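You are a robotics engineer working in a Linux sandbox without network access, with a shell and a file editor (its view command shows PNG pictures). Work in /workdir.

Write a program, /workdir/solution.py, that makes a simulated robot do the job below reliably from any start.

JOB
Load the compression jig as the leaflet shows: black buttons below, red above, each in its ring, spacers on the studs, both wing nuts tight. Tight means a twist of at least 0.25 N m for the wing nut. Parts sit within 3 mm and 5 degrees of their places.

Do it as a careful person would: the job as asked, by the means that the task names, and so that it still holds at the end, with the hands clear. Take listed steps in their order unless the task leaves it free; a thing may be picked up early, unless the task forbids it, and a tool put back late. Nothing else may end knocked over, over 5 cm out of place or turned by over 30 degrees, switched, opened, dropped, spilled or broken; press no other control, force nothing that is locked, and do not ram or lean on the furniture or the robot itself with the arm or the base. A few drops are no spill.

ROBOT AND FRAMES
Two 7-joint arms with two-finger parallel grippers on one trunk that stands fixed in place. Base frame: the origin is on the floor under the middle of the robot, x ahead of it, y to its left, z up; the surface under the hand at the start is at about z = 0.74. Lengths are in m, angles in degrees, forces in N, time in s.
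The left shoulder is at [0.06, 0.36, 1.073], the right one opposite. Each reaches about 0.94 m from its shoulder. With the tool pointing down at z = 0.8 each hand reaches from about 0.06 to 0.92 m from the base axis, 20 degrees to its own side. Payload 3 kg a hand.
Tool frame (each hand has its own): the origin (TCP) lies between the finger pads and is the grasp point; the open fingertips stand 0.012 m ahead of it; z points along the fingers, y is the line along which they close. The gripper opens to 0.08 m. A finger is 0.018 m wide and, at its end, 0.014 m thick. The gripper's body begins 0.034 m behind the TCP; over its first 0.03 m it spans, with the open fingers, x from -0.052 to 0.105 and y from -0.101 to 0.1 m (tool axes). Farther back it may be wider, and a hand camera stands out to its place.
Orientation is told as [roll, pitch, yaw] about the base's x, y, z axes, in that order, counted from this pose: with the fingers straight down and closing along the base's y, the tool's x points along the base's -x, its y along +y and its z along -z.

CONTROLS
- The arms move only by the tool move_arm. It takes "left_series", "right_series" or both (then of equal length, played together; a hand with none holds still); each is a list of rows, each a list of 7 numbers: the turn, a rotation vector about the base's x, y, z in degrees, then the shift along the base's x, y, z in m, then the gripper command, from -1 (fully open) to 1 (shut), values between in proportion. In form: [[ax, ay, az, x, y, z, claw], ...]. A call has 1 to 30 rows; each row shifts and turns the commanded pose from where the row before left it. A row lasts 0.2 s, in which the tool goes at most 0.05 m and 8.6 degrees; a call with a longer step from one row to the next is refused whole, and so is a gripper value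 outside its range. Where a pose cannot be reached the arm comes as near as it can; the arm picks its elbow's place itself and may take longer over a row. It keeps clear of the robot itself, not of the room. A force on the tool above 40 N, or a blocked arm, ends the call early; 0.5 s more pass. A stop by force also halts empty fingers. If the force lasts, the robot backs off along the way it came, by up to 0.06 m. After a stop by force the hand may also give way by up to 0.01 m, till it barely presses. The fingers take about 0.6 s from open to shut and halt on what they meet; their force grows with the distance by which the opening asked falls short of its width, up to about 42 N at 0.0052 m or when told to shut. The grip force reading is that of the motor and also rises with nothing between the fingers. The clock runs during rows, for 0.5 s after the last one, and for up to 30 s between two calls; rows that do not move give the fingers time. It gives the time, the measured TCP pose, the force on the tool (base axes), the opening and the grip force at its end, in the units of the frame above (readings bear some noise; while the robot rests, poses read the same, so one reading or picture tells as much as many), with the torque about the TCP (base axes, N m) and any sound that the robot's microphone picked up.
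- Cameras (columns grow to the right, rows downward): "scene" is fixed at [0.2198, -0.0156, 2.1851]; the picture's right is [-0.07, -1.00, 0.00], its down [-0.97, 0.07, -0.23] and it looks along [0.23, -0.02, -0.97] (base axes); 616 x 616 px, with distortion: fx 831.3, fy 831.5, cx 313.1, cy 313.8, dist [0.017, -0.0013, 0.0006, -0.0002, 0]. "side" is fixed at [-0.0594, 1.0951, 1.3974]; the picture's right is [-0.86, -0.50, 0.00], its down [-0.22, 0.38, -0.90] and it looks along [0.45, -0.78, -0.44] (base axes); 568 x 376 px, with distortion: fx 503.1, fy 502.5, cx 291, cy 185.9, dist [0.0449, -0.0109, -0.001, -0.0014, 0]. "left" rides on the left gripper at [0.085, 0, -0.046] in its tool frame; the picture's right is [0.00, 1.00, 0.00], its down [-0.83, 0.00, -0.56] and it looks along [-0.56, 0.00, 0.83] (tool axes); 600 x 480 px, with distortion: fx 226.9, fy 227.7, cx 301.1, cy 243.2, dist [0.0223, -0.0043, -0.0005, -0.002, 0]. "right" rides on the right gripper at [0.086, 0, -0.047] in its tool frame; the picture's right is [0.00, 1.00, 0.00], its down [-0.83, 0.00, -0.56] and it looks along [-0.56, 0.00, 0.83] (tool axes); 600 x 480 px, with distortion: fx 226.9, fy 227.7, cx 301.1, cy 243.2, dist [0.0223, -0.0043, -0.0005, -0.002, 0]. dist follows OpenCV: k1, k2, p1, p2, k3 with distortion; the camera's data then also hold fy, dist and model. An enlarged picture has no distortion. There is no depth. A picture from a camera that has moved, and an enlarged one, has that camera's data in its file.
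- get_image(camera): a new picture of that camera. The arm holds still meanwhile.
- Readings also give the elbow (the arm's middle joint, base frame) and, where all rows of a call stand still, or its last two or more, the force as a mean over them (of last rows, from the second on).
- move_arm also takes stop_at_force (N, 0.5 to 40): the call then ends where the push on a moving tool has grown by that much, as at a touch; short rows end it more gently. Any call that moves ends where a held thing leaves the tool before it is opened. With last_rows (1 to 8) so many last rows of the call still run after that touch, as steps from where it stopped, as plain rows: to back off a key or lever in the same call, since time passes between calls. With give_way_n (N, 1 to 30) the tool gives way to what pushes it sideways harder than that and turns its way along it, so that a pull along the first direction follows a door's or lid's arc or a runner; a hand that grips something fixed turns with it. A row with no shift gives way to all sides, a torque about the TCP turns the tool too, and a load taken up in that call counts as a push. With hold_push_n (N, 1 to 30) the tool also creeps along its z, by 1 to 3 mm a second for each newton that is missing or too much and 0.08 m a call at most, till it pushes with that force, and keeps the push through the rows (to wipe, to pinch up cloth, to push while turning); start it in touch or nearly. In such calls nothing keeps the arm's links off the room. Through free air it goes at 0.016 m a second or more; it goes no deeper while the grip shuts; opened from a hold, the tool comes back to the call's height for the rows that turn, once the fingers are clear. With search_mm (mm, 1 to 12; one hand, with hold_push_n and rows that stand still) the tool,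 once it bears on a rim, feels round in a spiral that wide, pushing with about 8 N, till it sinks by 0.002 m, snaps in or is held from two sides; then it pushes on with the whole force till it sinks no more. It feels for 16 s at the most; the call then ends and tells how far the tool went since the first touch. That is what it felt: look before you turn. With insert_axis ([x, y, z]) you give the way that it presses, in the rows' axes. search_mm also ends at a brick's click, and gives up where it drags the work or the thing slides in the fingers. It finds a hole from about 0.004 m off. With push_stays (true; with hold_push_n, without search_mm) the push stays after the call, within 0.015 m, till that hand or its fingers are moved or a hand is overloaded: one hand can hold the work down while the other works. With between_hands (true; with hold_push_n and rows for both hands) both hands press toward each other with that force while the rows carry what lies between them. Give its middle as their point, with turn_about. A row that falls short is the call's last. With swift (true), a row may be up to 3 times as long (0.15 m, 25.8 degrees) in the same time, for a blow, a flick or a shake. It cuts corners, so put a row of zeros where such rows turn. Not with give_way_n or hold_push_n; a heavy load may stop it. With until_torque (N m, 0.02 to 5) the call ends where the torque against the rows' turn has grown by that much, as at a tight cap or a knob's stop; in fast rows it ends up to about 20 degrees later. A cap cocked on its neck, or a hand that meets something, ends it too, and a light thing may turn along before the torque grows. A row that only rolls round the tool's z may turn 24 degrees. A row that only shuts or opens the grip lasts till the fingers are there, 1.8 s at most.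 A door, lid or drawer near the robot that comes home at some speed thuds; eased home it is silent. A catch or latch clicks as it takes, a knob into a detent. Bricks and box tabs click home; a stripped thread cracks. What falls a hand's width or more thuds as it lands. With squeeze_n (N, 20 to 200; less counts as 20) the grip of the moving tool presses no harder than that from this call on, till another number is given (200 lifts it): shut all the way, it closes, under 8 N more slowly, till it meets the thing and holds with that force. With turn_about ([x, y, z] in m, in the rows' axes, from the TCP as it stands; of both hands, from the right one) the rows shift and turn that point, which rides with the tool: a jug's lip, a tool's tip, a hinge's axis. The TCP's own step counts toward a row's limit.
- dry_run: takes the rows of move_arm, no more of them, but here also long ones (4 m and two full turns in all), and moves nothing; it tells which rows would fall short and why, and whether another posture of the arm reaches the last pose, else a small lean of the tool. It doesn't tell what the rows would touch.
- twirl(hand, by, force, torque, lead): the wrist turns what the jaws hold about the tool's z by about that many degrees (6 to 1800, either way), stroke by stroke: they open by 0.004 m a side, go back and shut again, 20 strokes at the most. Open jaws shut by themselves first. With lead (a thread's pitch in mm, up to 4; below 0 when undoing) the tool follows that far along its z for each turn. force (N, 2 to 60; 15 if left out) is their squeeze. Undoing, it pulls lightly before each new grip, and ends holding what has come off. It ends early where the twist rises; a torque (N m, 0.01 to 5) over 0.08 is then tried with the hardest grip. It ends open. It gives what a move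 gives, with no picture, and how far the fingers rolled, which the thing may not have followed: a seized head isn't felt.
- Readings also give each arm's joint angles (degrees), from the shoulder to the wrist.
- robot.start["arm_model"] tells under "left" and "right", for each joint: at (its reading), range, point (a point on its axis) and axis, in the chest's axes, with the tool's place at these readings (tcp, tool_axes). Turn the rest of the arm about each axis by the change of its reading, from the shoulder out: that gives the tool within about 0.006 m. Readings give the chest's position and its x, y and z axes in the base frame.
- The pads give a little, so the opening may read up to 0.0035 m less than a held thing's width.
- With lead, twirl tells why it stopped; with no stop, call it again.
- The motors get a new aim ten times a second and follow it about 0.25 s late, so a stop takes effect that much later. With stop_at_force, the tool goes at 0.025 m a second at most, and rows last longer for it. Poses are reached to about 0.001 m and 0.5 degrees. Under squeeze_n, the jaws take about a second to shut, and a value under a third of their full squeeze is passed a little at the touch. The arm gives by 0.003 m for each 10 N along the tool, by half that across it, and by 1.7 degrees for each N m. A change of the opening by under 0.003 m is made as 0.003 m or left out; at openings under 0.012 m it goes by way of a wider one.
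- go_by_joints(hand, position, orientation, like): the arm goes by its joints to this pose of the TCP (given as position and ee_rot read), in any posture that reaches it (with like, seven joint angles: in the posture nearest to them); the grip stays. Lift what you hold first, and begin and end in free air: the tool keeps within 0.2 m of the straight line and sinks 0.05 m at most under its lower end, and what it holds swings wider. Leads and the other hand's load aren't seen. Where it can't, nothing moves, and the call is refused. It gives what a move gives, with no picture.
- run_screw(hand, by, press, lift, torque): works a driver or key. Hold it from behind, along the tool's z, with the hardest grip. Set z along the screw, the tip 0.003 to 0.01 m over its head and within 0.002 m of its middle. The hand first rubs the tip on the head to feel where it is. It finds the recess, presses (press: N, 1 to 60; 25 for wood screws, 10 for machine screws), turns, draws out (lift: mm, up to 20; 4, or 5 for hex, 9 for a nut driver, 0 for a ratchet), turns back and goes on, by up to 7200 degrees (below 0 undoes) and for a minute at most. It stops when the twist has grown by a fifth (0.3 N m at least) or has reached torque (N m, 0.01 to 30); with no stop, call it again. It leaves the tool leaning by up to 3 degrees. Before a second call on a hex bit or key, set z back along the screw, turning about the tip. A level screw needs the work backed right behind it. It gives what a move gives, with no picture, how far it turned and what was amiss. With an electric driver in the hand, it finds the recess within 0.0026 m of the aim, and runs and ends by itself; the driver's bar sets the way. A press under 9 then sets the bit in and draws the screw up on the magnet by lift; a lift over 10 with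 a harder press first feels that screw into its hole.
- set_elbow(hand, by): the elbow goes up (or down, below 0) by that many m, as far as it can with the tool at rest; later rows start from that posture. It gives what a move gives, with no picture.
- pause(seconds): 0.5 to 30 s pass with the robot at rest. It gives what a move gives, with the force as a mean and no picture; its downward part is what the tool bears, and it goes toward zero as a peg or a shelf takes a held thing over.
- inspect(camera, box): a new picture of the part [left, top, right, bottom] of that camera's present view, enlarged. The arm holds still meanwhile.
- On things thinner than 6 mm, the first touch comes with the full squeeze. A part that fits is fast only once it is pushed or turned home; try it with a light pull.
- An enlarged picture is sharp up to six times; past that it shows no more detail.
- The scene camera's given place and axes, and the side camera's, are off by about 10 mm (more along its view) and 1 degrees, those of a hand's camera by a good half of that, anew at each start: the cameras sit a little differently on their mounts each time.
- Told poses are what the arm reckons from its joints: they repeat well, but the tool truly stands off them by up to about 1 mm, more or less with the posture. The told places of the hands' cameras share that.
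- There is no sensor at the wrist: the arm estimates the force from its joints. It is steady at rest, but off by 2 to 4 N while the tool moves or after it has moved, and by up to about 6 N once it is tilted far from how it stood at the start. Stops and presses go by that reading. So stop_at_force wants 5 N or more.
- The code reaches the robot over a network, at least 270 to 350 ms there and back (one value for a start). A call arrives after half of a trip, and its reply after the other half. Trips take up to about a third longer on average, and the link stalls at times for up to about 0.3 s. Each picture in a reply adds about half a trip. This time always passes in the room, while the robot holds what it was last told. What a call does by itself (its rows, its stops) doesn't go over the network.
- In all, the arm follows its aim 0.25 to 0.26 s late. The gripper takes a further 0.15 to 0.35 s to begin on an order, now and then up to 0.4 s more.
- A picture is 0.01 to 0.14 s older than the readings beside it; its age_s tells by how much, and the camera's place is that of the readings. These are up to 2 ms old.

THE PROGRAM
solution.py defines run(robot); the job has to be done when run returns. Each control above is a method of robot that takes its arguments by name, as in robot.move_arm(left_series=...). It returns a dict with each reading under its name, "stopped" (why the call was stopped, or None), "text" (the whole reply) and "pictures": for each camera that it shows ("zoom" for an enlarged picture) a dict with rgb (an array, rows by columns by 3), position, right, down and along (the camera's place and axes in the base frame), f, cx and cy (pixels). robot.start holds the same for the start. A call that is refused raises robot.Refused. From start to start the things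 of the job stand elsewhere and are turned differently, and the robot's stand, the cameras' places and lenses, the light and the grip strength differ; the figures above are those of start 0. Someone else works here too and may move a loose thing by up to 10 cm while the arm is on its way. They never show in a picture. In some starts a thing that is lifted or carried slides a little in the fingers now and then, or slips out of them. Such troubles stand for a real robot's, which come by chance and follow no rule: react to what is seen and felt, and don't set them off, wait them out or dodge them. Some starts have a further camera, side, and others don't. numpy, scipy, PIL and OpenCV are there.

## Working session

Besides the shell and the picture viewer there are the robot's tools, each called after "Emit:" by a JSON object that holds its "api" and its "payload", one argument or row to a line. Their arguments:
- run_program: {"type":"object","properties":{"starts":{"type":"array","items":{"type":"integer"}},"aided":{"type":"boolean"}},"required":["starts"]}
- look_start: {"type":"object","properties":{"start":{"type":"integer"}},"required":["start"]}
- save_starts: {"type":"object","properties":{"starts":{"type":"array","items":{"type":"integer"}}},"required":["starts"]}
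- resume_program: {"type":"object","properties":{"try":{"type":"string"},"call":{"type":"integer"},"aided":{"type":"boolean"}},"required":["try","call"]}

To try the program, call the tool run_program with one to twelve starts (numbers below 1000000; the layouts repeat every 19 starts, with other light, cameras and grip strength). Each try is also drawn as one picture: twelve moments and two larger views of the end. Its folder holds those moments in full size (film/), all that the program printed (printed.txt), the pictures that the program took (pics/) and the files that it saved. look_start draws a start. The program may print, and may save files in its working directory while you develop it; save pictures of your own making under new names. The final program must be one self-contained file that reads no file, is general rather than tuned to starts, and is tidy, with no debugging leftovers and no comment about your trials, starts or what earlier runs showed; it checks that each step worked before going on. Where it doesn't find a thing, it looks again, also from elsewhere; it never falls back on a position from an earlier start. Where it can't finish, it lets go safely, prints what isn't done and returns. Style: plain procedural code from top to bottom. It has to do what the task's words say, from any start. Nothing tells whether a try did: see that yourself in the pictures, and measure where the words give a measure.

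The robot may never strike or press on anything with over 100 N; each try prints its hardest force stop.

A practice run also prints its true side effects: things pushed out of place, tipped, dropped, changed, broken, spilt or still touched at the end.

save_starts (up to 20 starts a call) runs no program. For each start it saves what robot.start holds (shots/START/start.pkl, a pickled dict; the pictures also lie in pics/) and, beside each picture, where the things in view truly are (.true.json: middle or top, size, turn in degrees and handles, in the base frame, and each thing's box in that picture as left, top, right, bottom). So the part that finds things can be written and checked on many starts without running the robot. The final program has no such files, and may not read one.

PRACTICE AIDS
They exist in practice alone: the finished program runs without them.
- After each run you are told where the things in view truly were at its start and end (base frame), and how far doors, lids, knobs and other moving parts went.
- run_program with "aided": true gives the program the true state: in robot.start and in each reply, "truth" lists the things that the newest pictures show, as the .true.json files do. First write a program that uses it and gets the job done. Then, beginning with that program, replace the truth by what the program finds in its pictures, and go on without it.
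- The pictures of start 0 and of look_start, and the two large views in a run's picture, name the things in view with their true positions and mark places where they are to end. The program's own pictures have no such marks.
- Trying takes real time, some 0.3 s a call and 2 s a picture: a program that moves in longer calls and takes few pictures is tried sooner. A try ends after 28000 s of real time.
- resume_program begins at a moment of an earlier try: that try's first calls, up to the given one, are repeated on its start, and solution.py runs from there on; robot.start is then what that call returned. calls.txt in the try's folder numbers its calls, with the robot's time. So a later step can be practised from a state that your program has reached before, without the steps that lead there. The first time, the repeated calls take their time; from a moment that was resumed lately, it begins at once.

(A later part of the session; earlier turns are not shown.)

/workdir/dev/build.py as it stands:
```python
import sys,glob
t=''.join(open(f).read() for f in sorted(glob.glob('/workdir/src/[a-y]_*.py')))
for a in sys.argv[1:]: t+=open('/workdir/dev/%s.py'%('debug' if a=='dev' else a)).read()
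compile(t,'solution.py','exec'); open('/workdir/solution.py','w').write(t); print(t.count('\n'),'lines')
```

Emit:
{"api": "run_program", "payload": {
  "starts": [100,101,102,103,104,105,106,107,108,109,110,112],
  "aided": true
}}

```text
start 100: the program ran to its end; ended at 486 s after 246 calls; force stops 0; side effects: none; picture: runs/052_start100/film.png
truly, at the start (base frame, m): compression jig middle [0.567, 0.012, 0.776], turned -85.0 degrees; spacer ring middle [0.573, 0.381, 0.745], turned 123.0 degrees; spacer ring middle [0.658, 0.051, 0.745], turned 43.0 degrees; rubber button middle [0.675, -0.018, 0.746], turned 15.0 degrees; rubber button middle [0.72, -0.267, 0.746], turned -166.0 degrees; rubber button middle [0.681, -0.143, 0.746], turned -29.0 degrees; middle plate middle [0.708, 0.231, 0.758], turned -105.0 degrees; spacer ring middle [0.787, 0.346, 0.745], turned -51.0 degrees; spacer ring middle [0.58, 0.331, 0.745], turned -43.0 degrees; rubber button middle [0.731, 0.014, 0.746], turned -114.0 degrees; rubber button middle [0.738, -0.199, 0.746], turned -104.0 degrees; rubber button middle [0.659, -0.228, 0.746], turned -133.0 degrees; top plate middle [0.786, 0.211, 0.758], turned -105.0 degrees; wing nut middle [0.848, -0.131, 0.75], turned -153.0 degrees; wing nut middle [0.477, -0.161, 0.75], turned 51.0 degrees; plate rest middle [0.747, 0.221, 0.747], turned -105.0 degrees
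truly, at the end (base frame, m): compression jig middle [0.567, 0.012, 0.776], turned -85.0 degrees; spacer ring middle [0.574, -0.055, 0.783], turned 82.0 degrees; spacer ring middle [0.573, -0.054, 0.763], turned 32.0 degrees; rubber button middle [0.568, 0.01, 0.764], turned 65.0 degrees; rubber button middle [0.567, 0.045, 0.764], turned -175.0 degrees; rubber button middle [0.572, -0.024, 0.764], turned -24.0 degrees; middle plate middle [0.567, 0.012, 0.774], turned -85.0 degrees; spacer ring middle [0.561, 0.079, 0.783], turned -75.0 degrees; spacer ring middle [0.561, 0.079, 0.763], turned -68.0 degrees; rubber button middle [0.571, 0.015, 0.785], turned -123.0 degrees; rubber button middle [0.559, 0.046, 0.785], turned -69.0 degrees; rubber button middle [0.568, -0.024, 0.785], turned -98.0 degrees; top plate middle [0.567, 0.012, 0.795], turned -85.0 degrees; wing nut middle [0.848, -0.131, 0.75], turned -153.0 degrees; wing nut middle [0.477, -0.161, 0.75], turned 51.0 degrees
The jig is loaded and both wing nuts are tight.

start 101: the program did not end by itself; ended at 70 s after 32 calls; force stops 0; side effects: none; picture: runs/052_start101/film.png
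truly, at the start (base frame, m): compression jig middle [0.547, -0.058, 0.776], turned -77.0 degrees; spacer ring middle [0.726, 0.055, 0.745], turned 59.0 degrees; spacer ring middle [0.464, 0.053, 0.745], turned -180.0 degrees; rubber button middle [0.633, -0.167, 0.746], turned 6.0 degrees; rubber button middle [0.624, -0.355, 0.746], turned -89.0 degrees; rubber button middle [0.354, -0.198, 0.746], turned -15.0 degrees; middle plate middle [0.552, 0.173, 0.758], turned -91.0 degrees; spacer ring middle [0.434, 0.261, 0.745], turned 40.0 degrees; spacer ring middle [0.759, 0.216, 0.745], turned 26.0 degrees; rubber button middle [0.444, -0.352, 0.746], turned -73.0 degrees; rubber button middle [0.481, -0.262, 0.746], turned -82.0 degrees; rubber button middle [0.577, -0.392, 0.746], turned 180.0 degrees; top plate middle [0.632, 0.172, 0.758], turned -91.0 degrees; wing nut middle [0.57, -0.331, 0.75], turned -137.0 degrees; wing nut middle [0.582, -0.249, 0.75], turned 91.0 degrees; plate rest middle [0.592, 0.172, 0.747], turned -91.0 degrees
truly, at the end (base frame, m): compression jig middle [0.547, -0.058, 0.776], turned -77.0 degrees; spacer ring middle [0.726, 0.055, 0.745], turned 59.0 degrees; spacer ring middle [0.464, 0.053, 0.745], turned -180.0 degrees; rubber button middle [0.633, -0.167, 0.746], turned 6.0 degrees; rubber button middle [0.624, -0.355, 0.746], turned -89.0 degrees; rubber button middle [0.354, -0.198, 0.746], turned -15.0 degrees; middle plate middle [0.552, 0.173, 0.758], turned -91.0 degrees; spacer ring middle [0.434, 0.261, 0.745], turned 40.0 degrees; spacer ring middle [0.759, 0.216, 0.745], turned 26.0 degrees; rubber button middle [0.444, -0.352, 0.746], turned -73.0 degrees; rubber button middle [0.481, -0.262, 0.746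], turned -82.0 degrees; rubber button middle [0.577, -0.392, 0.746], turned 180.0 degrees; top plate middle [0.632, 0.172, 0.758], turned -91.0 degrees; wing nut middle [0.57, -0.331, 0.75], turned -137.0 degrees; wing nut middle [0.582, -0.249, 0.75], turned 91.0 degrees; plate rest middle [0.592, 0.172, 0.747], turned -91.0 degrees

start 102: the program ran to its end; ended at 553 s after 286 calls; force stops 0; side effects: none; picture: runs/052_start102/film.png
truly, at the start (base frame, m): compression jig middle [0.659, -0.129, 0.776], turned -136.0 degrees; spacer ring middle [0.865, 0.04, 0.745], turned -63.0 degrees; spacer ring middle [0.685, 0.0, 0.745], turned 37.0 degrees; rubber button middle [0.494, -0.446, 0.746], turned 87.0 degrees; rubber button middle [0.756, -0.293, 0.746], turned -157.0 degrees; rubber button middle [0.711, -0.361, 0.746], turned -137.0 degrees; middle plate middle [0.715, 0.128, 0.758], turned -89.0 degrees; spacer ring middle [0.623, 0.057, 0.745], turned 165.0 degrees; spacer ring middle [0.649, 0.138, 0.745], turned -94.0 degrees; rubber button middle [0.845, -0.224, 0.746], turned 76.0 degrees; rubber button middle [0.737, 0.004, 0.746], turned -110.0 degrees; rubber button middle [0.798, -0.024, 0.746], turned 156.0 degrees; top plate middle [0.795, 0.129, 0.758], turned -89.0 degrees; wing nut middle [0.529, -0.261, 0.75], turned 95.0 degrees; wing nut middle [0.701, -0.487, 0.75], turned 38.0 degrees; plate rest middle [0.755, 0.129, 0.747], turned -89.0 degrees
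truly, at the end (base frame, m): compression jig middle [0.658, -0.129, 0.776], turned -137.0 degrees; spacer ring middle [0.707, -0.083, 0.783], turned -108.0 degrees; spacer ring middle [0.707, -0.083, 0.763], turned 71.0 degrees; rubber button middle [0.683, -0.107, 0.764], turned 115.0 degrees; rubber button middle [0.659, -0.129, 0.764], turned -144.0 degrees; rubber button middle [0.633, -0.155, 0.764], turned -124.0 degrees; middle plate middle [0.658, -0.129, 0.774], turned -137.0 degrees; spacer ring middle [0.61, -0.175, 0.763], turned -137.0 degrees; spacer ring middle [0.61, -0.175, 0.783], turned -126.0 degrees; rubber button middle [0.684, -0.101, 0.785], turned 75.0 degrees; rubber button middle [0.664, -0.129, 0.785], turned -172.0 degrees; rubber button middle [0.631, -0.155, 0.785], turned 140.0 degrees; top plate middle [0.659, -0.129, 0.795], turned -137.0 degrees; wing nut middle [0.529, -0.261, 0.75], turned 95.0 degrees; wing nut middle [0.701, -0.487, 0.75], turned 38.0 degrees
The jig is loaded and both wing nuts are tight.

start 103: the program ran to its end; ended at 482 s after 252 calls; force stops 0; side effects: none; picture: runs/052_start103/film.png
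truly, at the start (base frame, m): compression jig middle [0.686, 0.068, 0.776], turned -61.0 degrees; spacer ring middle [0.519, 0.26, 0.745], turned 41.0 degrees; spacer ring middle [0.775, 0.274, 0.745], turned -72.0 degrees; rubber button middle [0.792, -0.095, 0.746], turned 78.0 degrees; rubber button middle [0.53, -0.025, 0.746], turned 35.0 degrees; rubber button middle [0.584, -0.067, 0.746], turned 94.0 degrees; middle plate middle [0.613, 0.265, 0.758], turned -90.0 degrees; spacer ring middle [0.652, 0.399, 0.745], turned -126.0 degrees; spacer ring middle [0.763, 0.354, 0.745], turned 77.0 degrees; rubber button middle [0.761, -0.199, 0.746], turned -144.0 degrees; rubber button middle [0.747, -0.323, 0.746], turned -114.0 degrees; rubber button middle [0.476, -0.163, 0.746], turned -83.0 degrees; top plate middle [0.693, 0.265, 0.758], turned -90.0 degrees; wing nut middle [0.528, -0.101, 0.75], turned -38.0 degrees; wing nut middle [0.676, -0.278, 0.75], turned 104.0 degrees; plate rest middle [0.653, 0.265, 0.747], turned -90.0 degrees
truly, at the end (base frame, m): compression jig middle [0.686, 0.068, 0.776], turned -61.0 degrees; spacer ring middle [0.654, 0.126, 0.763], turned 41.0 degrees; spacer ring middle [0.719, 0.01, 0.763], turned -104.0 degrees; rubber button middle [0.704, 0.041, 0.764], turned 92.0 degrees; rubber button middle [0.67, 0.1, 0.764], turned 53.0 degrees; rubber button middle [0.684, 0.071, 0.764], turned 108.0 degrees; middle plate middle [0.686, 0.068, 0.774], turned -60.0 degrees; spacer ring middle [0.654, 0.127, 0.783], turned -139.0 degrees; spacer ring middle [0.719, 0.01, 0.783], turned 16.0 degrees; rubber button middle [0.683, 0.066, 0.785], turned -85.0 degrees; rubber button middle [0.667, 0.099, 0.785], turned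 -39.0 degrees; rubber button middle [0.701, 0.037, 0.785], turned -39.0 degrees; top plate middle [0.685, 0.068, 0.795], turned -61.0 degrees; wing nut middle [0.528, -0.101, 0.75], turned -38.0 degrees; wing nut middle [0.676, -0.278, 0.75], turned 104.0 degrees
The jig is loaded and both wing nuts are tight.

start 104: the program ran to its end; ended at 516 s after 273 calls; force stops 0; side effects: none; picture: runs/052_start104/film.png
truly, at the start (base frame, m): compression jig middle [0.448, -0.281, 0.776], turned -29.0 degrees; spacer ring middle [0.373, -0.064, 0.745], turned 110.0 degrees; spacer ring middle [0.626, 0.36, 0.745], turned -21.0 degrees; rubber button middle [0.664, -0.239, 0.746], turned -9.0 degrees; rubber button middle [0.592, -0.226, 0.746], turned -33.0 degrees; rubber button middle [0.611, -0.332, 0.746], turned 154.0 degrees; middle plate middle [0.529, 0.157, 0.758], turned -97.0 degrees; spacer ring middle [0.453, 0.28, 0.745], turned 43.0 degrees; spacer ring middle [0.548, 0.279, 0.745], turned -100.0 degrees; rubber button middle [0.699, 0.185, 0.746], turned 166.0 degrees; rubber button middle [0.518, -0.06, 0.746], turned 7.0 degrees; rubber button middle [0.677, -0.4, 0.746], turned 38.0 degrees; top plate middle [0.608, 0.147, 0.758], turned -97.0 degrees; wing nut middle [0.508, -0.454, 0.75], turned 169.0 degrees; wing nut middle [0.599, -0.166, 0.75], turned -22.0 degrees; plate rest middle [0.569, 0.152, 0.747], turned -97.0 degrees
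truly, at the end (base frame, m): compression jig middle [0.448, -0.281, 0.776], turned -29.0 degrees; spacer ring middle [0.506, -0.314, 0.763], turned 66.0 degrees; spacer ring middle [0.389, -0.249, 0.783], turned -66.0 degrees; rubber button middle [0.418, -0.266, 0.764], turned -68.0 degrees; rubber button middle [0.449, -0.283, 0.764], turned -32.0 degrees; rubber button middle [0.479, -0.299, 0.764], turned 125.0 degrees; middle plate middle [0.448, -0.282, 0.774], turned 151.0 degrees; spacer ring middle [0.39, -0.248, 0.763], turned 14.0 degrees; spacer ring middle [0.506, -0.314, 0.783], turned -130.0 degrees; rubber button middle [0.416, -0.262, 0.785], turned -178.0 degrees; rubber button middle [0.45, -0.284, 0.785], turned 8.0 degrees; rubber button middle [0.48, -0.297, 0.785], turned -37.0 degrees; top plate middle [0.448, -0.281, 0.795], turned -29.0 degrees; wing nut middle [0.508, -0.454, 0.75], turned 169.0 degrees; wing nut middle [0.599, -0.166, 0.75], turned -22.0 degrees
The jig is loaded and both wing nuts are tight.

start 105: the program ran to its end; ended at 524 s after 268 calls; force stops 0; side effects: none; picture: runs/052_start105/film.png
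truly, at the start (base frame, m): compression jig middle [0.531, 0.015, 0.776], turned 8.0 degrees; spacer ring middle [0.378, 0.131, 0.745], turned -169.0 degrees; spacer ring middle [0.656, 0.479, 0.745], turned 71.0 degrees; rubber button middle [0.702, -0.332, 0.746], turned -48.0 degrees; rubber button middle [0.42, -0.177, 0.746], turned -47.0 degrees; rubber button middle [0.552, -0.13, 0.746], turned 168.0 degrees; middle plate middle [0.543, 0.189, 0.758], turned -81.0 degrees; spacer ring middle [0.488, 0.544, 0.745], turned 165.0 degrees; spacer ring middle [0.576, 0.361, 0.745], turned -11.0 degrees; rubber button middle [0.763, 0.226, 0.746], turned 71.0 degrees; rubber button middle [0.614, -0.256, 0.746], turned -51.0 degrees; rubber button middle [0.636, -0.091, 0.746], turned 68.0 degrees; top plate middle [0.622, 0.202, 0.758], turned -81.0 degrees; wing nut middle [0.734, -0.106, 0.75], turned 81.0 degrees; wing nut middle [0.639, -0.335, 0.75], turned -98.0 degrees; plate rest middle [0.582, 0.196, 0.747], turned -81.0 degrees
truly, at the end (base frame, m): compression jig middle [0.531, 0.015, 0.776], turned 8.0 degrees; spacer ring middle [0.464, 0.005, 0.763], turned 139.0 degrees; spacer ring middle [0.465, 0.005, 0.783], turned -40.0 degrees; rubber button middle [0.566, 0.02, 0.764], turned -54.0 degrees; rubber button middle [0.497, 0.01, 0.764], turned -85.0 degrees; rubber button middle [0.535, 0.018, 0.764], turned -138.0 degrees; middle plate middle [0.531, 0.014, 0.774], turned -172.0 degrees; spacer ring middle [0.597, 0.025, 0.783], turned 113.0 degrees; spacer ring middle [0.597, 0.024, 0.763], turned 42.0 degrees; rubber button middle [0.565, 0.022, 0.785], turned 109.0 degrees; rubber button middle [0.497, 0.01, 0.784], turned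 -102.0 degrees; rubber button middle [0.532, 0.013, 0.785], turned 135.0 degrees; top plate middle [0.53, 0.015, 0.795], turned -171.0 degrees; wing nut middle [0.734, -0.106, 0.75], turned 81.0 degrees; wing nut middle [0.639, -0.335, 0.75], turned -98.0 degrees
The jig is loaded and both wing nuts are tight.

start 106: the program did not end by itself; ended at 71 s after 31 calls; force stops 0; side effects: none; picture: runs/052_start106/film.png
truly, at the start (base frame, m): compression jig middle [0.543, -0.199, 0.776], turned 57.0 degrees; spacer ring middle [0.678, -0.055, 0.745], turned 46.0 degrees; spacer ring middle [0.511, 0.314, 0.745], turned -89.0 degrees; rubber button middle [0.501, 0.037, 0.746], turned -156.0 degrees; rubber button middle [0.671, -0.275, 0.746], turned 56.0 degrees; rubber button middle [0.564, -0.347, 0.746], turned 103.0 degrees; middle plate middle [0.623, 0.088, 0.758], turned -71.0 degrees; spacer ring middle [0.45, 0.155, 0.745], turned 177.0 degrees; spacer ring middle [0.71, 0.269, 0.745], turned 165.0 degrees; rubber button middle [0.731, -0.21, 0.746], turned 155.0 degrees; rubber button middle [0.703, -0.116, 0.746], turned 146.0 degrees; rubber button middle [0.616, -0.412, 0.746], turned -168.0 degrees; top plate middle [0.699, 0.115, 0.758], turned -71.0 degrees; wing nut middle [0.652, -0.214, 0.75], turned 120.0 degrees; wing nut middle [0.658, -0.321, 0.75], turned -3.0 degrees; plate rest middle [0.661, 0.101, 0.747], turned -71.0 degrees
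truly, at the end (base frame, m): compression jig middle [0.543, -0.199, 0.776], turned 57.0 degrees; spacer ring middle [0.678, -0.055, 0.745], turned 46.0 degrees; spacer ring middle [0.511, 0.314, 0.745], turned -89.0 degrees; rubber button middle [0.501, 0.037, 0.746], turned -156.0 degrees; rubber button middle [0.671, -0.275, 0.746], turned 56.0 degrees; rubber button middle [0.564, -0.347, 0.746], turned 103.0 degrees; middle plate middle [0.623, 0.088, 0.758], turned -71.0 degrees; spacer ring middle [0.45, 0.155, 0.745], turned 177.0 degrees; spacer ring middle [0.71, 0.269, 0.745], turned 165.0 degrees; rubber button middle [0.731, -0.21, 0.746], turned 155.0 degrees; rubber button middle [0.703, -0.116, 0.746], turned 146.0 degrees; rubber button middle [0.616, -0.412, 0.746], turned -168.0 degrees; top plate middle [0.699, 0.115, 0.758], turned -71.0 degrees; wing nut middle [0.652, -0.214, 0.75], turned 120.0 degrees; wing nut middle [0.658, -0.321, 0.75], turned -3.0 degrees; plate rest middle [0.661, 0.101, 0.747], turned -71.0 degrees

start 107: the program ran to its end; ended at 521 s after 273 calls; force stops 0; side effects: none; picture: runs/052_start107/film.png
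truly, at the start (base frame, m): compression jig middle [0.553, -0.128, 0.776], turned 41.0 degrees; spacer ring middle [0.676, -0.111, 0.745], turned 26.0 degrees; spacer ring middle [0.667, 0.246, 0.745], turned 43.0 degrees; rubber button middle [0.599, -0.405, 0.746], turned -76.0 degrees; rubber button middle [0.676, -0.249, 0.746], turned 54.0 degrees; rubber button middle [0.747, -0.023, 0.746], turned 112.0 degrees; middle plate middle [0.661, 0.116, 0.758], turned -81.0 degrees; spacer ring middle [0.733, 0.371, 0.745], turned -2.0 degrees; spacer ring middle [0.509, -0.013, 0.745], turned 166.0 degrees; rubber button middle [0.766, -0.174, 0.746], turned -152.0 degrees; rubber button middle [0.704, -0.177, 0.746], turned -160.0 degrees; rubber button middle [0.718, -0.343, 0.746], turned 59.0 degrees; top plate middle [0.74, 0.129, 0.758], turned -81.0 degrees; wing nut middle [0.934, -0.423, 0.75], turned 64.0 degrees; wing nut middle [0.565, -0.253, 0.75], turned 164.0 degrees; plate rest middle [0.701, 0.123, 0.747], turned -81.0 degrees
truly, at the end (base frame, m): compression jig middle [0.553, -0.128, 0.776], turned 41.0 degrees; spacer ring middle [0.604, -0.085, 0.763], turned 52.0 degrees; spacer ring middle [0.502, -0.172, 0.783], turned -6.0 degrees; rubber button middle [0.58, -0.104, 0.764], turned -66.0 degrees; rubber button middle [0.553, -0.128, 0.764], turned 35.0 degrees; rubber button middle [0.531, -0.151, 0.764], turned 92.0 degrees; middle plate middle [0.553, -0.129, 0.774], turned -139.0 degrees; spacer ring middle [0.604, -0.085, 0.783], turned -51.0 degrees; spacer ring middle [0.502, -0.172, 0.763], turned 116.0 degrees; rubber button middle [0.582, -0.104, 0.785], turned -135.0 degrees; rubber button middle [0.553, -0.129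, 0.785], turned -133.0 degrees; rubber button middle [0.529, -0.149, 0.784], turned 68.0 degrees; top plate middle [0.553, -0.128, 0.795], turned -139.0 degrees; wing nut middle [0.934, -0.423, 0.75], turned 64.0 degrees; wing nut middle [0.565, -0.253, 0.75], turned 164.0 degrees
The jig is loaded and both wing nuts are tight.

start 108: the program ran to its end; ended at 827 s after 446 calls; force stops 0; side effects: none; picture: runs/052_start108/film.png
truly, at the start (base frame, m): compression jig middle [0.4, 0.094, 0.776], turned 165.0 degrees; spacer ring middle [0.656, 0.435, 0.745], turned 42.0 degrees; spacer ring middle [0.44, 0.182, 0.745], turned -19.0 degrees; rubber button middle [0.302, -0.221, 0.746], turned -36.0 degrees; rubber button middle [0.588, 0.112, 0.746], turned 150.0 degrees; rubber button middle [0.559, -0.02, 0.746], turned 119.0 degrees; middle plate middle [0.565, 0.242, 0.758], turned -71.0 degrees; spacer ring middle [0.413, 0.284, 0.745], turned 48.0 degrees; spacer ring middle [0.483, 0.475, 0.745], turned -142.0 degrees; rubber button middle [0.542, 0.046, 0.746], turned -26.0 degrees; rubber button middle [0.479, -0.078, 0.746], turned 54.0 degrees; rubber button middle [0.526, -0.165, 0.746], turned -171.0 degrees; top plate middle [0.641, 0.267, 0.758], turned -71.0 degrees; wing nut middle [0.534, -0.253, 0.75], turned 175.0 degrees; wing nut middle [0.656, 0.036, 0.75], turned 157.0 degrees; plate rest middle [0.603, 0.255, 0.747], turned -71.0 degrees
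truly, at the end (base frame, m): compression jig middle [0.4, 0.094, 0.776], turned 165.0 degrees; spacer ring middle [0.335, 0.11, 0.783], turned 12.0 degrees; spacer ring middle [0.465, 0.077, 0.763], turned 72.0 degrees; rubber button middle [0.367, 0.104, 0.764], turned -123.0 degrees; rubber button middle [0.398, 0.098, 0.764], turned -179.0 degrees; rubber button middle [0.432, 0.086, 0.764], turned -82.0 degrees; middle plate middle [0.4, 0.094, 0.774], turned -14.0 degrees; spacer ring middle [0.336, 0.111, 0.763], turned 49.0 degrees; spacer ring middle [0.464, 0.077, 0.783], turned 174.0 degrees; rubber button middle [0.404, 0.094, 0.785], turned -40.0 degrees; rubber button middle [0.439, 0.087, 0.784], turned 130.0 degrees; rubber button middle [0.365, 0.103, 0.785], turned -96.0 degrees; top plate middle [0.401, 0.094, 0.795], turned -15.0 degrees; wing nut middle [0.534, -0.253, 0.75], turned 175.0 degrees; wing nut middle [0.656, 0.036, 0.75], turned 157.0 degrees
The jig is loaded and both wing nuts are tight.

start 109: the program ran to its end; ended at 489 s after 257 calls; force stops 0; side effects: none; picture: runs/052_start109/film.png
truly, at the start (base frame, m): compression jig middle [0.609, -0.181, 0.776], turned -178.0 degrees; spacer ring middle [0.86, 0.183, 0.745], turned 82.0 degrees; spacer ring middle [0.758, -0.024, 0.745], turned -60.0 degrees; rubber button middle [0.601, -0.332, 0.746], turned -145.0 degrees; rubber button middle [0.736, -0.253, 0.746], turned -166.0 degrees; rubber button middle [0.857, -0.1, 0.746], turned 172.0 degrees; middle plate middle [0.652, 0.136, 0.758], turned -92.0 degrees; spacer ring middle [0.493, 0.124, 0.745], turned 44.0 degrees; spacer ring middle [0.807, 0.357, 0.745], turned 6.0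 degrees; rubber button middle [0.836, 0.107, 0.746], turned -112.0 degrees; rubber button middle [0.67, -0.385, 0.746], turned 42.0 degrees; rubber button middle [0.693, -0.044, 0.746], turned -177.0 degrees; top plate middle [0.732, 0.134, 0.758], turned -92.0 degrees; wing nut middle [0.753, -0.307, 0.75], turned 157.0 degrees; wing nut middle [0.672, -0.313, 0.75], turned 61.0 degrees; plate rest middle [0.692, 0.135, 0.747], turned -92.0 degrees
truly, at the end (base frame, m): compression jig middle [0.609, -0.181, 0.776], turned -178.0 degrees; spacer ring middle [0.542, -0.184, 0.783], turned 24.0 degrees; spacer ring middle [0.542, -0.183, 0.763], turned -103.0 degrees; rubber button middle [0.573, -0.184, 0.764], turned -174.0 degrees; rubber button middle [0.606, -0.182, 0.764], turned 105.0 degrees; rubber button middle [0.647, -0.181, 0.764], turned 174.0 degrees; middle plate middle [0.609, -0.181, 0.774], turned -178.0 degrees; spacer ring middle [0.675, -0.179, 0.763], turned -44.0 degrees; spacer ring middle [0.676, -0.179, 0.783], turned -128.0 degrees; rubber button middle [0.644, -0.18, 0.785], turned -141.0 degrees; rubber button middle [0.574, -0.181, 0.785], turned -1.0 degrees; rubber button middle [0.609, -0.182, 0.785], turned 80.0 degrees; top plate middle [0.609, -0.181, 0.795], turned -178.0 degrees; wing nut middle [0.753, -0.307, 0.75], turned 157.0 degrees; wing nut middle [0.672, -0.313, 0.75], turned 61.0 degrees
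The jig is loaded and both wing nuts are tight.

start 110: the program ran to its end; ended at 465 s after 234 calls; force stops 0; side effects: none; picture: runs/052_start110/film.png
truly, at the start (base frame, m): compression jig middle [0.718, 0.0, 0.776], turned -90.0 degrees; spacer ring middle [0.635, -0.067, 0.745], turned 58.0 degrees; spacer ring middle [0.724, 0.388, 0.745], turned 139.0 degrees; rubber button middle [0.692, -0.214, 0.746], turned 111.0 degrees; rubber button middle [0.549, -0.282, 0.746], turned 29.0 degrees; rubber button middle [0.536, -0.362, 0.746], turned 81.0 degrees; middle plate middle [0.772, 0.23, 0.758], turned -66.0 degrees; spacer ring middle [0.639, 0.111, 0.745], turned -120.0 degrees; spacer ring middle [0.656, 0.259, 0.745], turned -95.0 degrees; rubber button middle [0.807, -0.075, 0.746], turned -49.0 degrees; rubber button middle [0.635, -0.182, 0.746], turned -54.0 degrees; rubber button middle [0.679, -0.385, 0.746], turned -133.0 degrees; top plate middle [0.846, 0.262, 0.758], turned -66.0 degrees; wing nut middle [0.571, -0.055, 0.75], turned -117.0 degrees; wing nut middle [0.818, -0.192, 0.75], turned -147.0 degrees
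truly, at the end (base frame, m): compression jig middle [0.718, 0.0, 0.776], turned -90.0 degrees; spacer ring middle [0.718, -0.067, 0.763], turned 133.0 degrees; spacer ring middle [0.718, 0.067, 0.783], turned 109.0 degrees; rubber button middle [0.719, -0.003, 0.764], turned -175.0 degrees; rubber button middle [0.718, -0.036, 0.764], turned 59.0 degrees; rubber button middle [0.717, 0.036, 0.764], turned 126.0 degrees; middle plate middle [0.718, 0.001, 0.774], turned -90.0 degrees; spacer ring middle [0.718, 0.067, 0.763], turned -151.0 degrees; spacer ring middle [0.718, -0.067, 0.783], turned -125.0 degrees; rubber button middle [0.72, -0.003, 0.785], turned -139.0 degrees; rubber button middle [0.717, -0.037, 0.785], turned -24.0 degrees; rubber button middle [0.719, 0.034, 0.784], turned -88.0 degrees; top plate middle [0.719, 0.0, 0.795], turned -90.0 degrees; wing nut middle [0.571, -0.055, 0.75], turned -117.0 degrees; wing nut middle [0.818, -0.192, 0.75], turned -147.0 degrees
The jig is loaded and both wing nuts are tight.

start 112: the program ran to its end; ended at 677 s after 339 calls; force stops 0; side effects: none; picture: runs/052_start112/film.png
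truly, at the start (base frame, m): compression jig middle [0.622, -0.069, 0.776], turned -23.0 degrees; spacer ring middle [0.806, -0.038, 0.745], turned 169.0 degrees; spacer ring middle [0.549, 0.354, 0.745], turned -82.0 degrees; rubber button middle [0.607, -0.459, 0.746], turned -78.0 degrees; rubber button middle [0.877, -0.059, 0.746], turned 168.0 degrees; rubber button middle [0.713, -0.254, 0.746], turned 113.0 degrees; middle plate middle [0.706, 0.17, 0.758], turned -80.0 degrees; spacer ring middle [0.88, 0.093, 0.745], turned 164.0 degrees; spacer ring middle [0.567, 0.103, 0.745], turned 99.0 degrees; rubber button middle [0.807, -0.304, 0.746], turned 48.0 degrees; rubber button middle [0.772, -0.09, 0.746], turned 162.0 degrees; rubber button middle [0.791, -0.204, 0.746], turned 126.0 degrees; top plate middle [0.785, 0.184, 0.758], turned -80.0 degrees; wing nut middle [0.644, -0.281, 0.75], turned -59.0 degrees; wing nut middle [0.886, -0.258, 0.75], turned 96.0 degrees; plate rest middle [0.746, 0.177, 0.747], turned -80.0 degrees
truly, at the end (base frame, m): compression jig middle [0.619, -0.066, 0.776], turned -23.0 degrees; spacer ring middle [0.681, -0.092, 0.763], turned -157.0 degrees; spacer ring middle [0.557, -0.041, 0.783], turned -125.0 degrees; rubber button middle [0.591, -0.051, 0.764], turned 26.0 degrees; rubber button middle [0.651, -0.085, 0.764], turned -155.0 degrees; rubber button middle [0.62, -0.071, 0.764], turned -150.0 degrees; middle plate middle [0.619, -0.067, 0.774], turned -23.0 degrees; spacer ring middle [0.681, -0.092, 0.783], turned 129.0 degrees; spacer ring middle [0.558, -0.041, 0.763], turned 85.0 degrees; rubber button middle [0.586, -0.049, 0.784], turned 130.0 degrees; rubber button middle [0.62, -0.066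, 0.784], turned -116.0 degrees; rubber button middle [0.649, -0.079, 0.784], turned -168.0 degrees; top plate middle [0.62, -0.067, 0.795], turned -23.0 degrees; wing nut middle [0.644, -0.281, 0.75], turned -59.0 degrees; wing nut middle [0.886, -0.258, 0.75], turned 96.0 degrees
The jig is loaded and both wing nuts are tight.
```

```bash
cd /workdir && python3 dev/build.py >/dev/null; for r in 052_start101 052_start106; do ls -la runs/$r | head -20; cat runs/$r/printed.txt | tail -20; tail -5 runs/$r/calls.txt | cut -c1-200; tail -12 runs/$r/log.txt | cut -c1-200; done; free -g; nproc; df -h /workdir /tmp
```

```text
total 1020
drwxr-xr-x   4 agent agent   4096 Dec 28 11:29 .
drwxr-xr-x 178 agent agent   4096 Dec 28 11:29 ..
-rw-r--r--   1 agent agent    593 Jan  1  1970 calls.txt
drwxr-xr-x   2 agent agent   4096 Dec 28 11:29 film
-rw-r--r--   1 agent agent 923407 Jan  1  1970 film.png
-rw-r--r--   1 agent agent   5272 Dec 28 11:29 log.txt
drwxr-xr-x   2 agent agent   4096 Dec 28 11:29 pics
-rw-r--r--   1 agent agent      0 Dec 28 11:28 printed.txt
-rw-r--r--   1 agent agent  88245 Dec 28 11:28 solution.py
28 64.0 s move_arm
29 64.3 s inspect
30 68.1 s move_arm
31 69.7 s set_elbow
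32 70.0 s inspect
  move l [450.0 600.0 1050.0|0.0 0.0 -13.4] -> None off -0.2 -0.2 0.3|0.1
  move r [536.3 -32.4 875.0|0.0 0.0 -40.5] -> None off -0.1 -0.7 -0.1|0.2
  fit (v12) jig -> (<549.7 -59.3 743.7|0.0 0.4 103.0> 0.846) vs truth [ 2.6 -1.1  4.2] tilt 0 yaw -77.0
  move r [567.7 -83.6 875.0|0.0 0.0 33.6] -> None off -0.1 0.1 -0.2|0.2
  fit (v13) jig -> (<549.7 -55.1 743.7|-0.1 -0.1 103.2> 0.841) vs truth [2.6 2.8 4.2] tilt 0 yaw -77.0
  move r [536.3 -32.4 875.0|0.0 0.0 119.5] -> None off -0.2 0.2 0.1|0.2
  fit (v14) jig -> (<545.3 -54.8 744.5|0.0 -0.3 103.2> 0.749) vs truth [-1.6  3.   5. ] tilt 0 yaw -77.0
  move r [567.7 -83.6 875.0|0.0 0.0 193.6] -> None off 0.3 0.5 -0.7|0.2
  ELBOW @31 right [0.2879, -0.385, 1.3051] -> [0.2591, -0.327, 1.3301] off [-0.1 -0.1 0.2|-0.0 0.1 -0.2] clock: 69.7
  fit (v15) jig -> (<543.7 -58.6 743.4|0.3 -0.5 102.9> 0.866) vs truth [-3.1 -0.9  3.9] tilt 0 yaw -77.0
-> calibrate True mount [-0.5 -4.3 1.4|0.2 0.0 0.1]
fit (v4 v7) jig -> (<546.6 -58.4 740.1|0.0 -0.0 103.1> 0.814) vs truth [-0.4 -0.4  0.6] tilt 0 yaw -77.0
total 1072
drwxr-xr-x   4 agent agent   4096 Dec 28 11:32 .
drwxr-xr-x 178 agent agent   4096 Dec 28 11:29 ..
-rw-r--r--   1 agent agent    573 Jan  1  1970 calls.txt
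drwxr-xr-x   2 agent agent   4096 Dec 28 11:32 film
-rw-r--r--   1 agent agent 978016 Jan  1  1970 film.png
-rw-r--r--   1 agent agent   5072 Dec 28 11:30 log.txt
drwxr-xr-x   2 agent agent   4096 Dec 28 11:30 pics
-rw-r--r--   1 agent agent      0 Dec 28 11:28 printed.txt
-rw-r--r--   1 agent agent  88245 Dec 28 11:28 solution.py
27 61.9 s inspect
28 66.2 s move_arm
29 66.5 s inspect
30 70.6 s move_arm
31 71.0 s inspect
  move l [617.1 60.9 875.0|0.0 0.0 46.8] -> None off -0.4 -0.1 0.0|0.3
  fit (v11) middle -> (<621.1 81.9 765.1|0.3 -0.1 109.2> 0.946) vs truth [-1.9 -6.1 11.1] tilt 0 yaw -71.0
-> calibrate True mount [3.4 -1.4 12.0|0.0 -0.0 -0.2]
calibrate  right jig <550.0 -200.0 740.0|0.0 0.0 57.0>  @22
  move l [450.0 600.0 1050.0|0.0 0.0 -13.4] -> None off 0.2 -0.1 0.1|0.2
  move r [540.7 -171.5 875.0|0.0 0.0 -53.6] -> None off 0.3 -0.3 0.3|0.1
  fit (v12) jig -> (<545.8 -203.9 739.5|-0.2 0.2 56.6> 0.814) vs truth [ 2.8 -4.8  0. ] tilt 0 yaw 57.0
  move r [559.3 -228.5 875.0|0.0 0.0 19.8] -> None off 0.0 0.1 0.4|0.1
  fit (v13) jig -> (<549.5 -197.2 739.7|0.3 -0.4 57.1> 0.923) vs truth [6.5 1.5 0.2] tilt 0 yaw 57.0
  move r [540.7 -171.5 875.0|0.0 0.0 106.4] -> None off 0.3 0.3 -0.3|0.2
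  fit (v14) jig -> (<542.7 -192.5 739.7|0.1 -0.4 56.7> 0.758) vs truth [-0.4  6.3  0.2] tilt 0 yaw 57.0
  move r [559.3 -228.5 875.0|0.0 0.0 179.8] -> None off -0.1 0.6 -0.2|0.2
               total        used        free      shared  buff/cache   available
Mem:               3           0           3           0           0           3
Swap:              0           0           0
2
Filesystem      Size  Used Avail Use% Mounted on
/dev/vda        252G   12G   70G  15% /
/dev/vda        252G   12G   70G  15% /
```

```bash
cd /workdir; ls; wc -l src/*; cat src/a_head* src/b_arm*
```

```text
dev
pics
runs
shots
solution.py
src
src_bak_ctx11a
src_bak_ctx5
src_bak_ctx6
src_bak_ctx7
src_bak_ctx8a
src_bak_ctx8b
src_bak_ctx9a
src_bak_run037
start0
   22 src/a_head.py
  161 src/b_arm.py
  143 src/c_shapes.py
  180 src/d_fit.py
  137 src/e_find.py
  335 src/f_look.py
  380 src/g_handle.py
  138 src/h_nuts.py
   78 src/i_run.py
 1574 total
"""Loads the compression jig in the leaflet's order: spacers, black buttons, middle plate,
spacers, red buttons, top plate, wing nuts.

Lengths are in m and angles in degrees. Things are found with the hand cameras: first as
blobs on a map of the bench, then exactly, by fitting their shapes' edges to close pictures.
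"""
from functools import reduce
from itertools import product
from types import SimpleNamespace

import cv2
import numpy as np
from scipy.optimize import least_squares
from scipy.spatial import ConvexHull, cKDTree
from scipy.spatial.transform import Rotation

BENCH = 0.74
TRAVEL_Z = BENCH + 0.115
UP = np.array([0.0, 0.0, 1.0])
HANDS = ("right", "left")
SIDE = {"right": -1, "left": 1}
FINGERS_DOWN = np.diag([-1.0, 1.0, -1.0])


# ---------------------------------------------------------------- moving the arms
# A stance is the tool's x, y, z, roll, tilt and yaw. A positive tilt raises the hand's camera.

def turn(degrees):
    return Rotation.from_rotvec(np.radians(degrees)).as_matrix()


def wrap(angle, period=360.0):
    return (angle + period / 2) % period - period / 2


def heading(vector):
    return np.degrees(np.arctan2(vector[1], vector[0]))


def towards(angle):
    return np.array([np.cos(np.radians(angle)), np.sin(np.radians(angle)), 0.0])


def apart(a, b):
    """The level distance between two places."""
    return np.hypot(a[0] - b[0], a[1] - b[1])


def order(s, name, **arguments):
    reply = getattr(s.robot, name)(**arguments)
    if "left_position" in reply:
        s.now = reply
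    return reply


def reading(s, hand):
    return np.r_[s.now[hand + "_position"], s.now[hand + "_ee_rot"]]


def tool_pose(stance):
    return stance[:3], Rotation.from_euler("xyz", stance[3:], degrees=True).as_matrix() @ FINGERS_DOWN


def stance_for(pose):
    return np.r_[pose[0], Rotation.from_matrix(pose[1] @ FINGERS_DOWN).as_euler("xyz", degrees=True)]


def at_height(stance, z):
    return np.r_[stance[:2], z, stance[3:]]


def easy_yaw(s, hand, place):
    """The yaw at which the last joint stands in the middle of its range."""
    return heading(place[:3] - s.shoulder[hand]) - 45 * SIDE[hand]


def wrist_turn(s, hand, stance):
    return wrap(stance[5] - easy_yaw(s, hand, stance))


def wrist_of(stance, source):
    """The middle of the wrist and the axis that it bends about, if the forearm comes from the source."""
    finger = tool_pose(stance)[1][:, 2]
    flange = stance[:3] - 0.207 * finger
    axis = np.cross(finger, flange - source)
    axis /= np.linalg.norm(axis)
    return flange + 0.088 * np.cross(finger, axis), axis


def spare_reach(s, hand, stance):
    """How far the arm is from being fully stretched or folded; below 0 where it cannot get there."""
    span = np.linalg.norm(wrist_of(stance, s.shoulder[hand])[0] - s.shoulder[hand])
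    return min(0.714 - span, span - 0.24)


def reachable(s, hand, stance):
    return abs(wrist_turn(s, hand, stance)) <= 140 and spare_reach(s, hand, stance) >= 0


def within_reach(s, hand, stance):
    """The stance, shifted toward the middle of the arm's reach as far as it needs."""
    stance = np.array(stance, float)
    while spare_reach(s, hand, stance) < 0 and abs(apart(stance, s.shoulder[hand]) - 0.55) > 0.01:
        outward = towards(heading(stance[:3] - s.shoulder[hand]))
        stance[:3] += 0.004 * outward * np.sign(0.55 - apart(stance, s.shoulder[hand]))
    return stance


def between(s, hand, a, b, step):
    """The stances from a to b, a row apart, with the wrist turning the way its range allows."""
    change = b - a
    change[5] = wrap(easy_yaw(s, hand, b) - easy_yaw(s, hand, a)) + wrist_turn(s, hand, b) - wrist_turn(s, hand, a)
    count = int(max(np.linalg.norm(change[:3]) / step, np.abs(change[3:]).sum() / 8)) + 1
    return [a + change * k / count for k in range(1, count + 1)]


def stepped(pose, row):
    return pose[0] + row[3:], turn(row[:3]) @ pose[1]


def play(s, hand, rows, **options):
    """Plays rows of turn and shift at the hand's present opening; tells why it stopped, if it did.
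    The readings are noisier than the arm, so the stance follows the rows and only large differences count in full."""
    claw = 1 - s.opening[hand] / 0.04
    for first in range(0, len(rows), 30):
        series = rows[first:first + 30]
        reply = order(s, "move_arm", **{hand + "_series": [[*map(float, row), claw] for row in series]}, **options)
        aim = stance_for(reduce(stepped, series, tool_pose(s.stance[hand])))
        off = reading(s, hand) - aim
        off[3:] = wrap(off[3:])
        limit = np.array([0.001] * 3 + [0.7] * 3)
        s.stance[hand] = aim + off * np.where(np.abs(off) > limit, 1, 0.2)
        if reply["stopped"] or (np.abs(off) > 5 * limit).any():
            return reply["stopped"] or "the arm fell short"
    return None


def move(s, hand, stances, step=0.045, **options):
    """Goes through the stances in straight legs; tells why it stopped, if it did."""
    last, rows = s.stance[hand], []
    pose = tool_pose(last)
    for target in stances:
        for last in between(s, hand, last, target, step):
            twist = Rotation.from_matrix(tool_pose(last)[1] @ pose[1].T).as_rotvec(degrees=True)
            rows.append(np.r_[twist.round(1), (last[:3] - pose[0]).round(4)])
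            pose = stepped(pose, rows[-1])
    return play(s, hand, rows + [np.zeros(6)], **options)


def raise_elbow(s, hand):
    """Brings the elbow back up where it has wandered aside, as it does when the wrist turns."""
    sideways = towards(heading(wrist_of(s.stance[hand], s.shoulder[hand])[0] - s.shoulder[hand]) + 90)
    if abs((s.now[hand + "_elbow"] - s.shoulder[hand]) @ sideways) > 0.12:
        order(s, "set_elbow", hand=hand, by=0.3)


def travel(s, hand, target):
    """Rises, crosses over everything on the bench and comes down to the target; tells why it stopped, if it did."""
    here, low = s.stance[hand], target[2] < TRAVEL_Z
    start, end = (at_height(stance, max(stance[2], TRAVEL_Z)) for stance in (here, target))
    crossing = [within_reach(s, hand, stance) for stance in between(s, hand, start, end, 0.04)]
    stopped = move(s, hand, [start] * int(here[2] < TRAVEL_Z - 0.002) + crossing + [target] * int(low))
    if not stopped and not low:
        raise_elbow(s, hand)
    return stopped


def set_jaws(s, hand, opening):
    """Opens or shuts the jaws and tells the opening that they came to."""
    s.opening[hand] = opening
    play(s, hand, [np.zeros(6)] * 2)
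    return s.now[hand + "_width"]


def park(s, hand):
    place = np.array([0.45, 0.6 * SIDE[hand], 1.05])
    if np.linalg.norm(s.stance[hand][:3] - place) > 0.02:
        travel(s, hand, np.r_[place, 0, 0, easy_yaw(s, hand, place)])


def make_way(s, hand):
    """Parks the other arm."""
    park(s, HANDS[hand == HANDS[0]])
```

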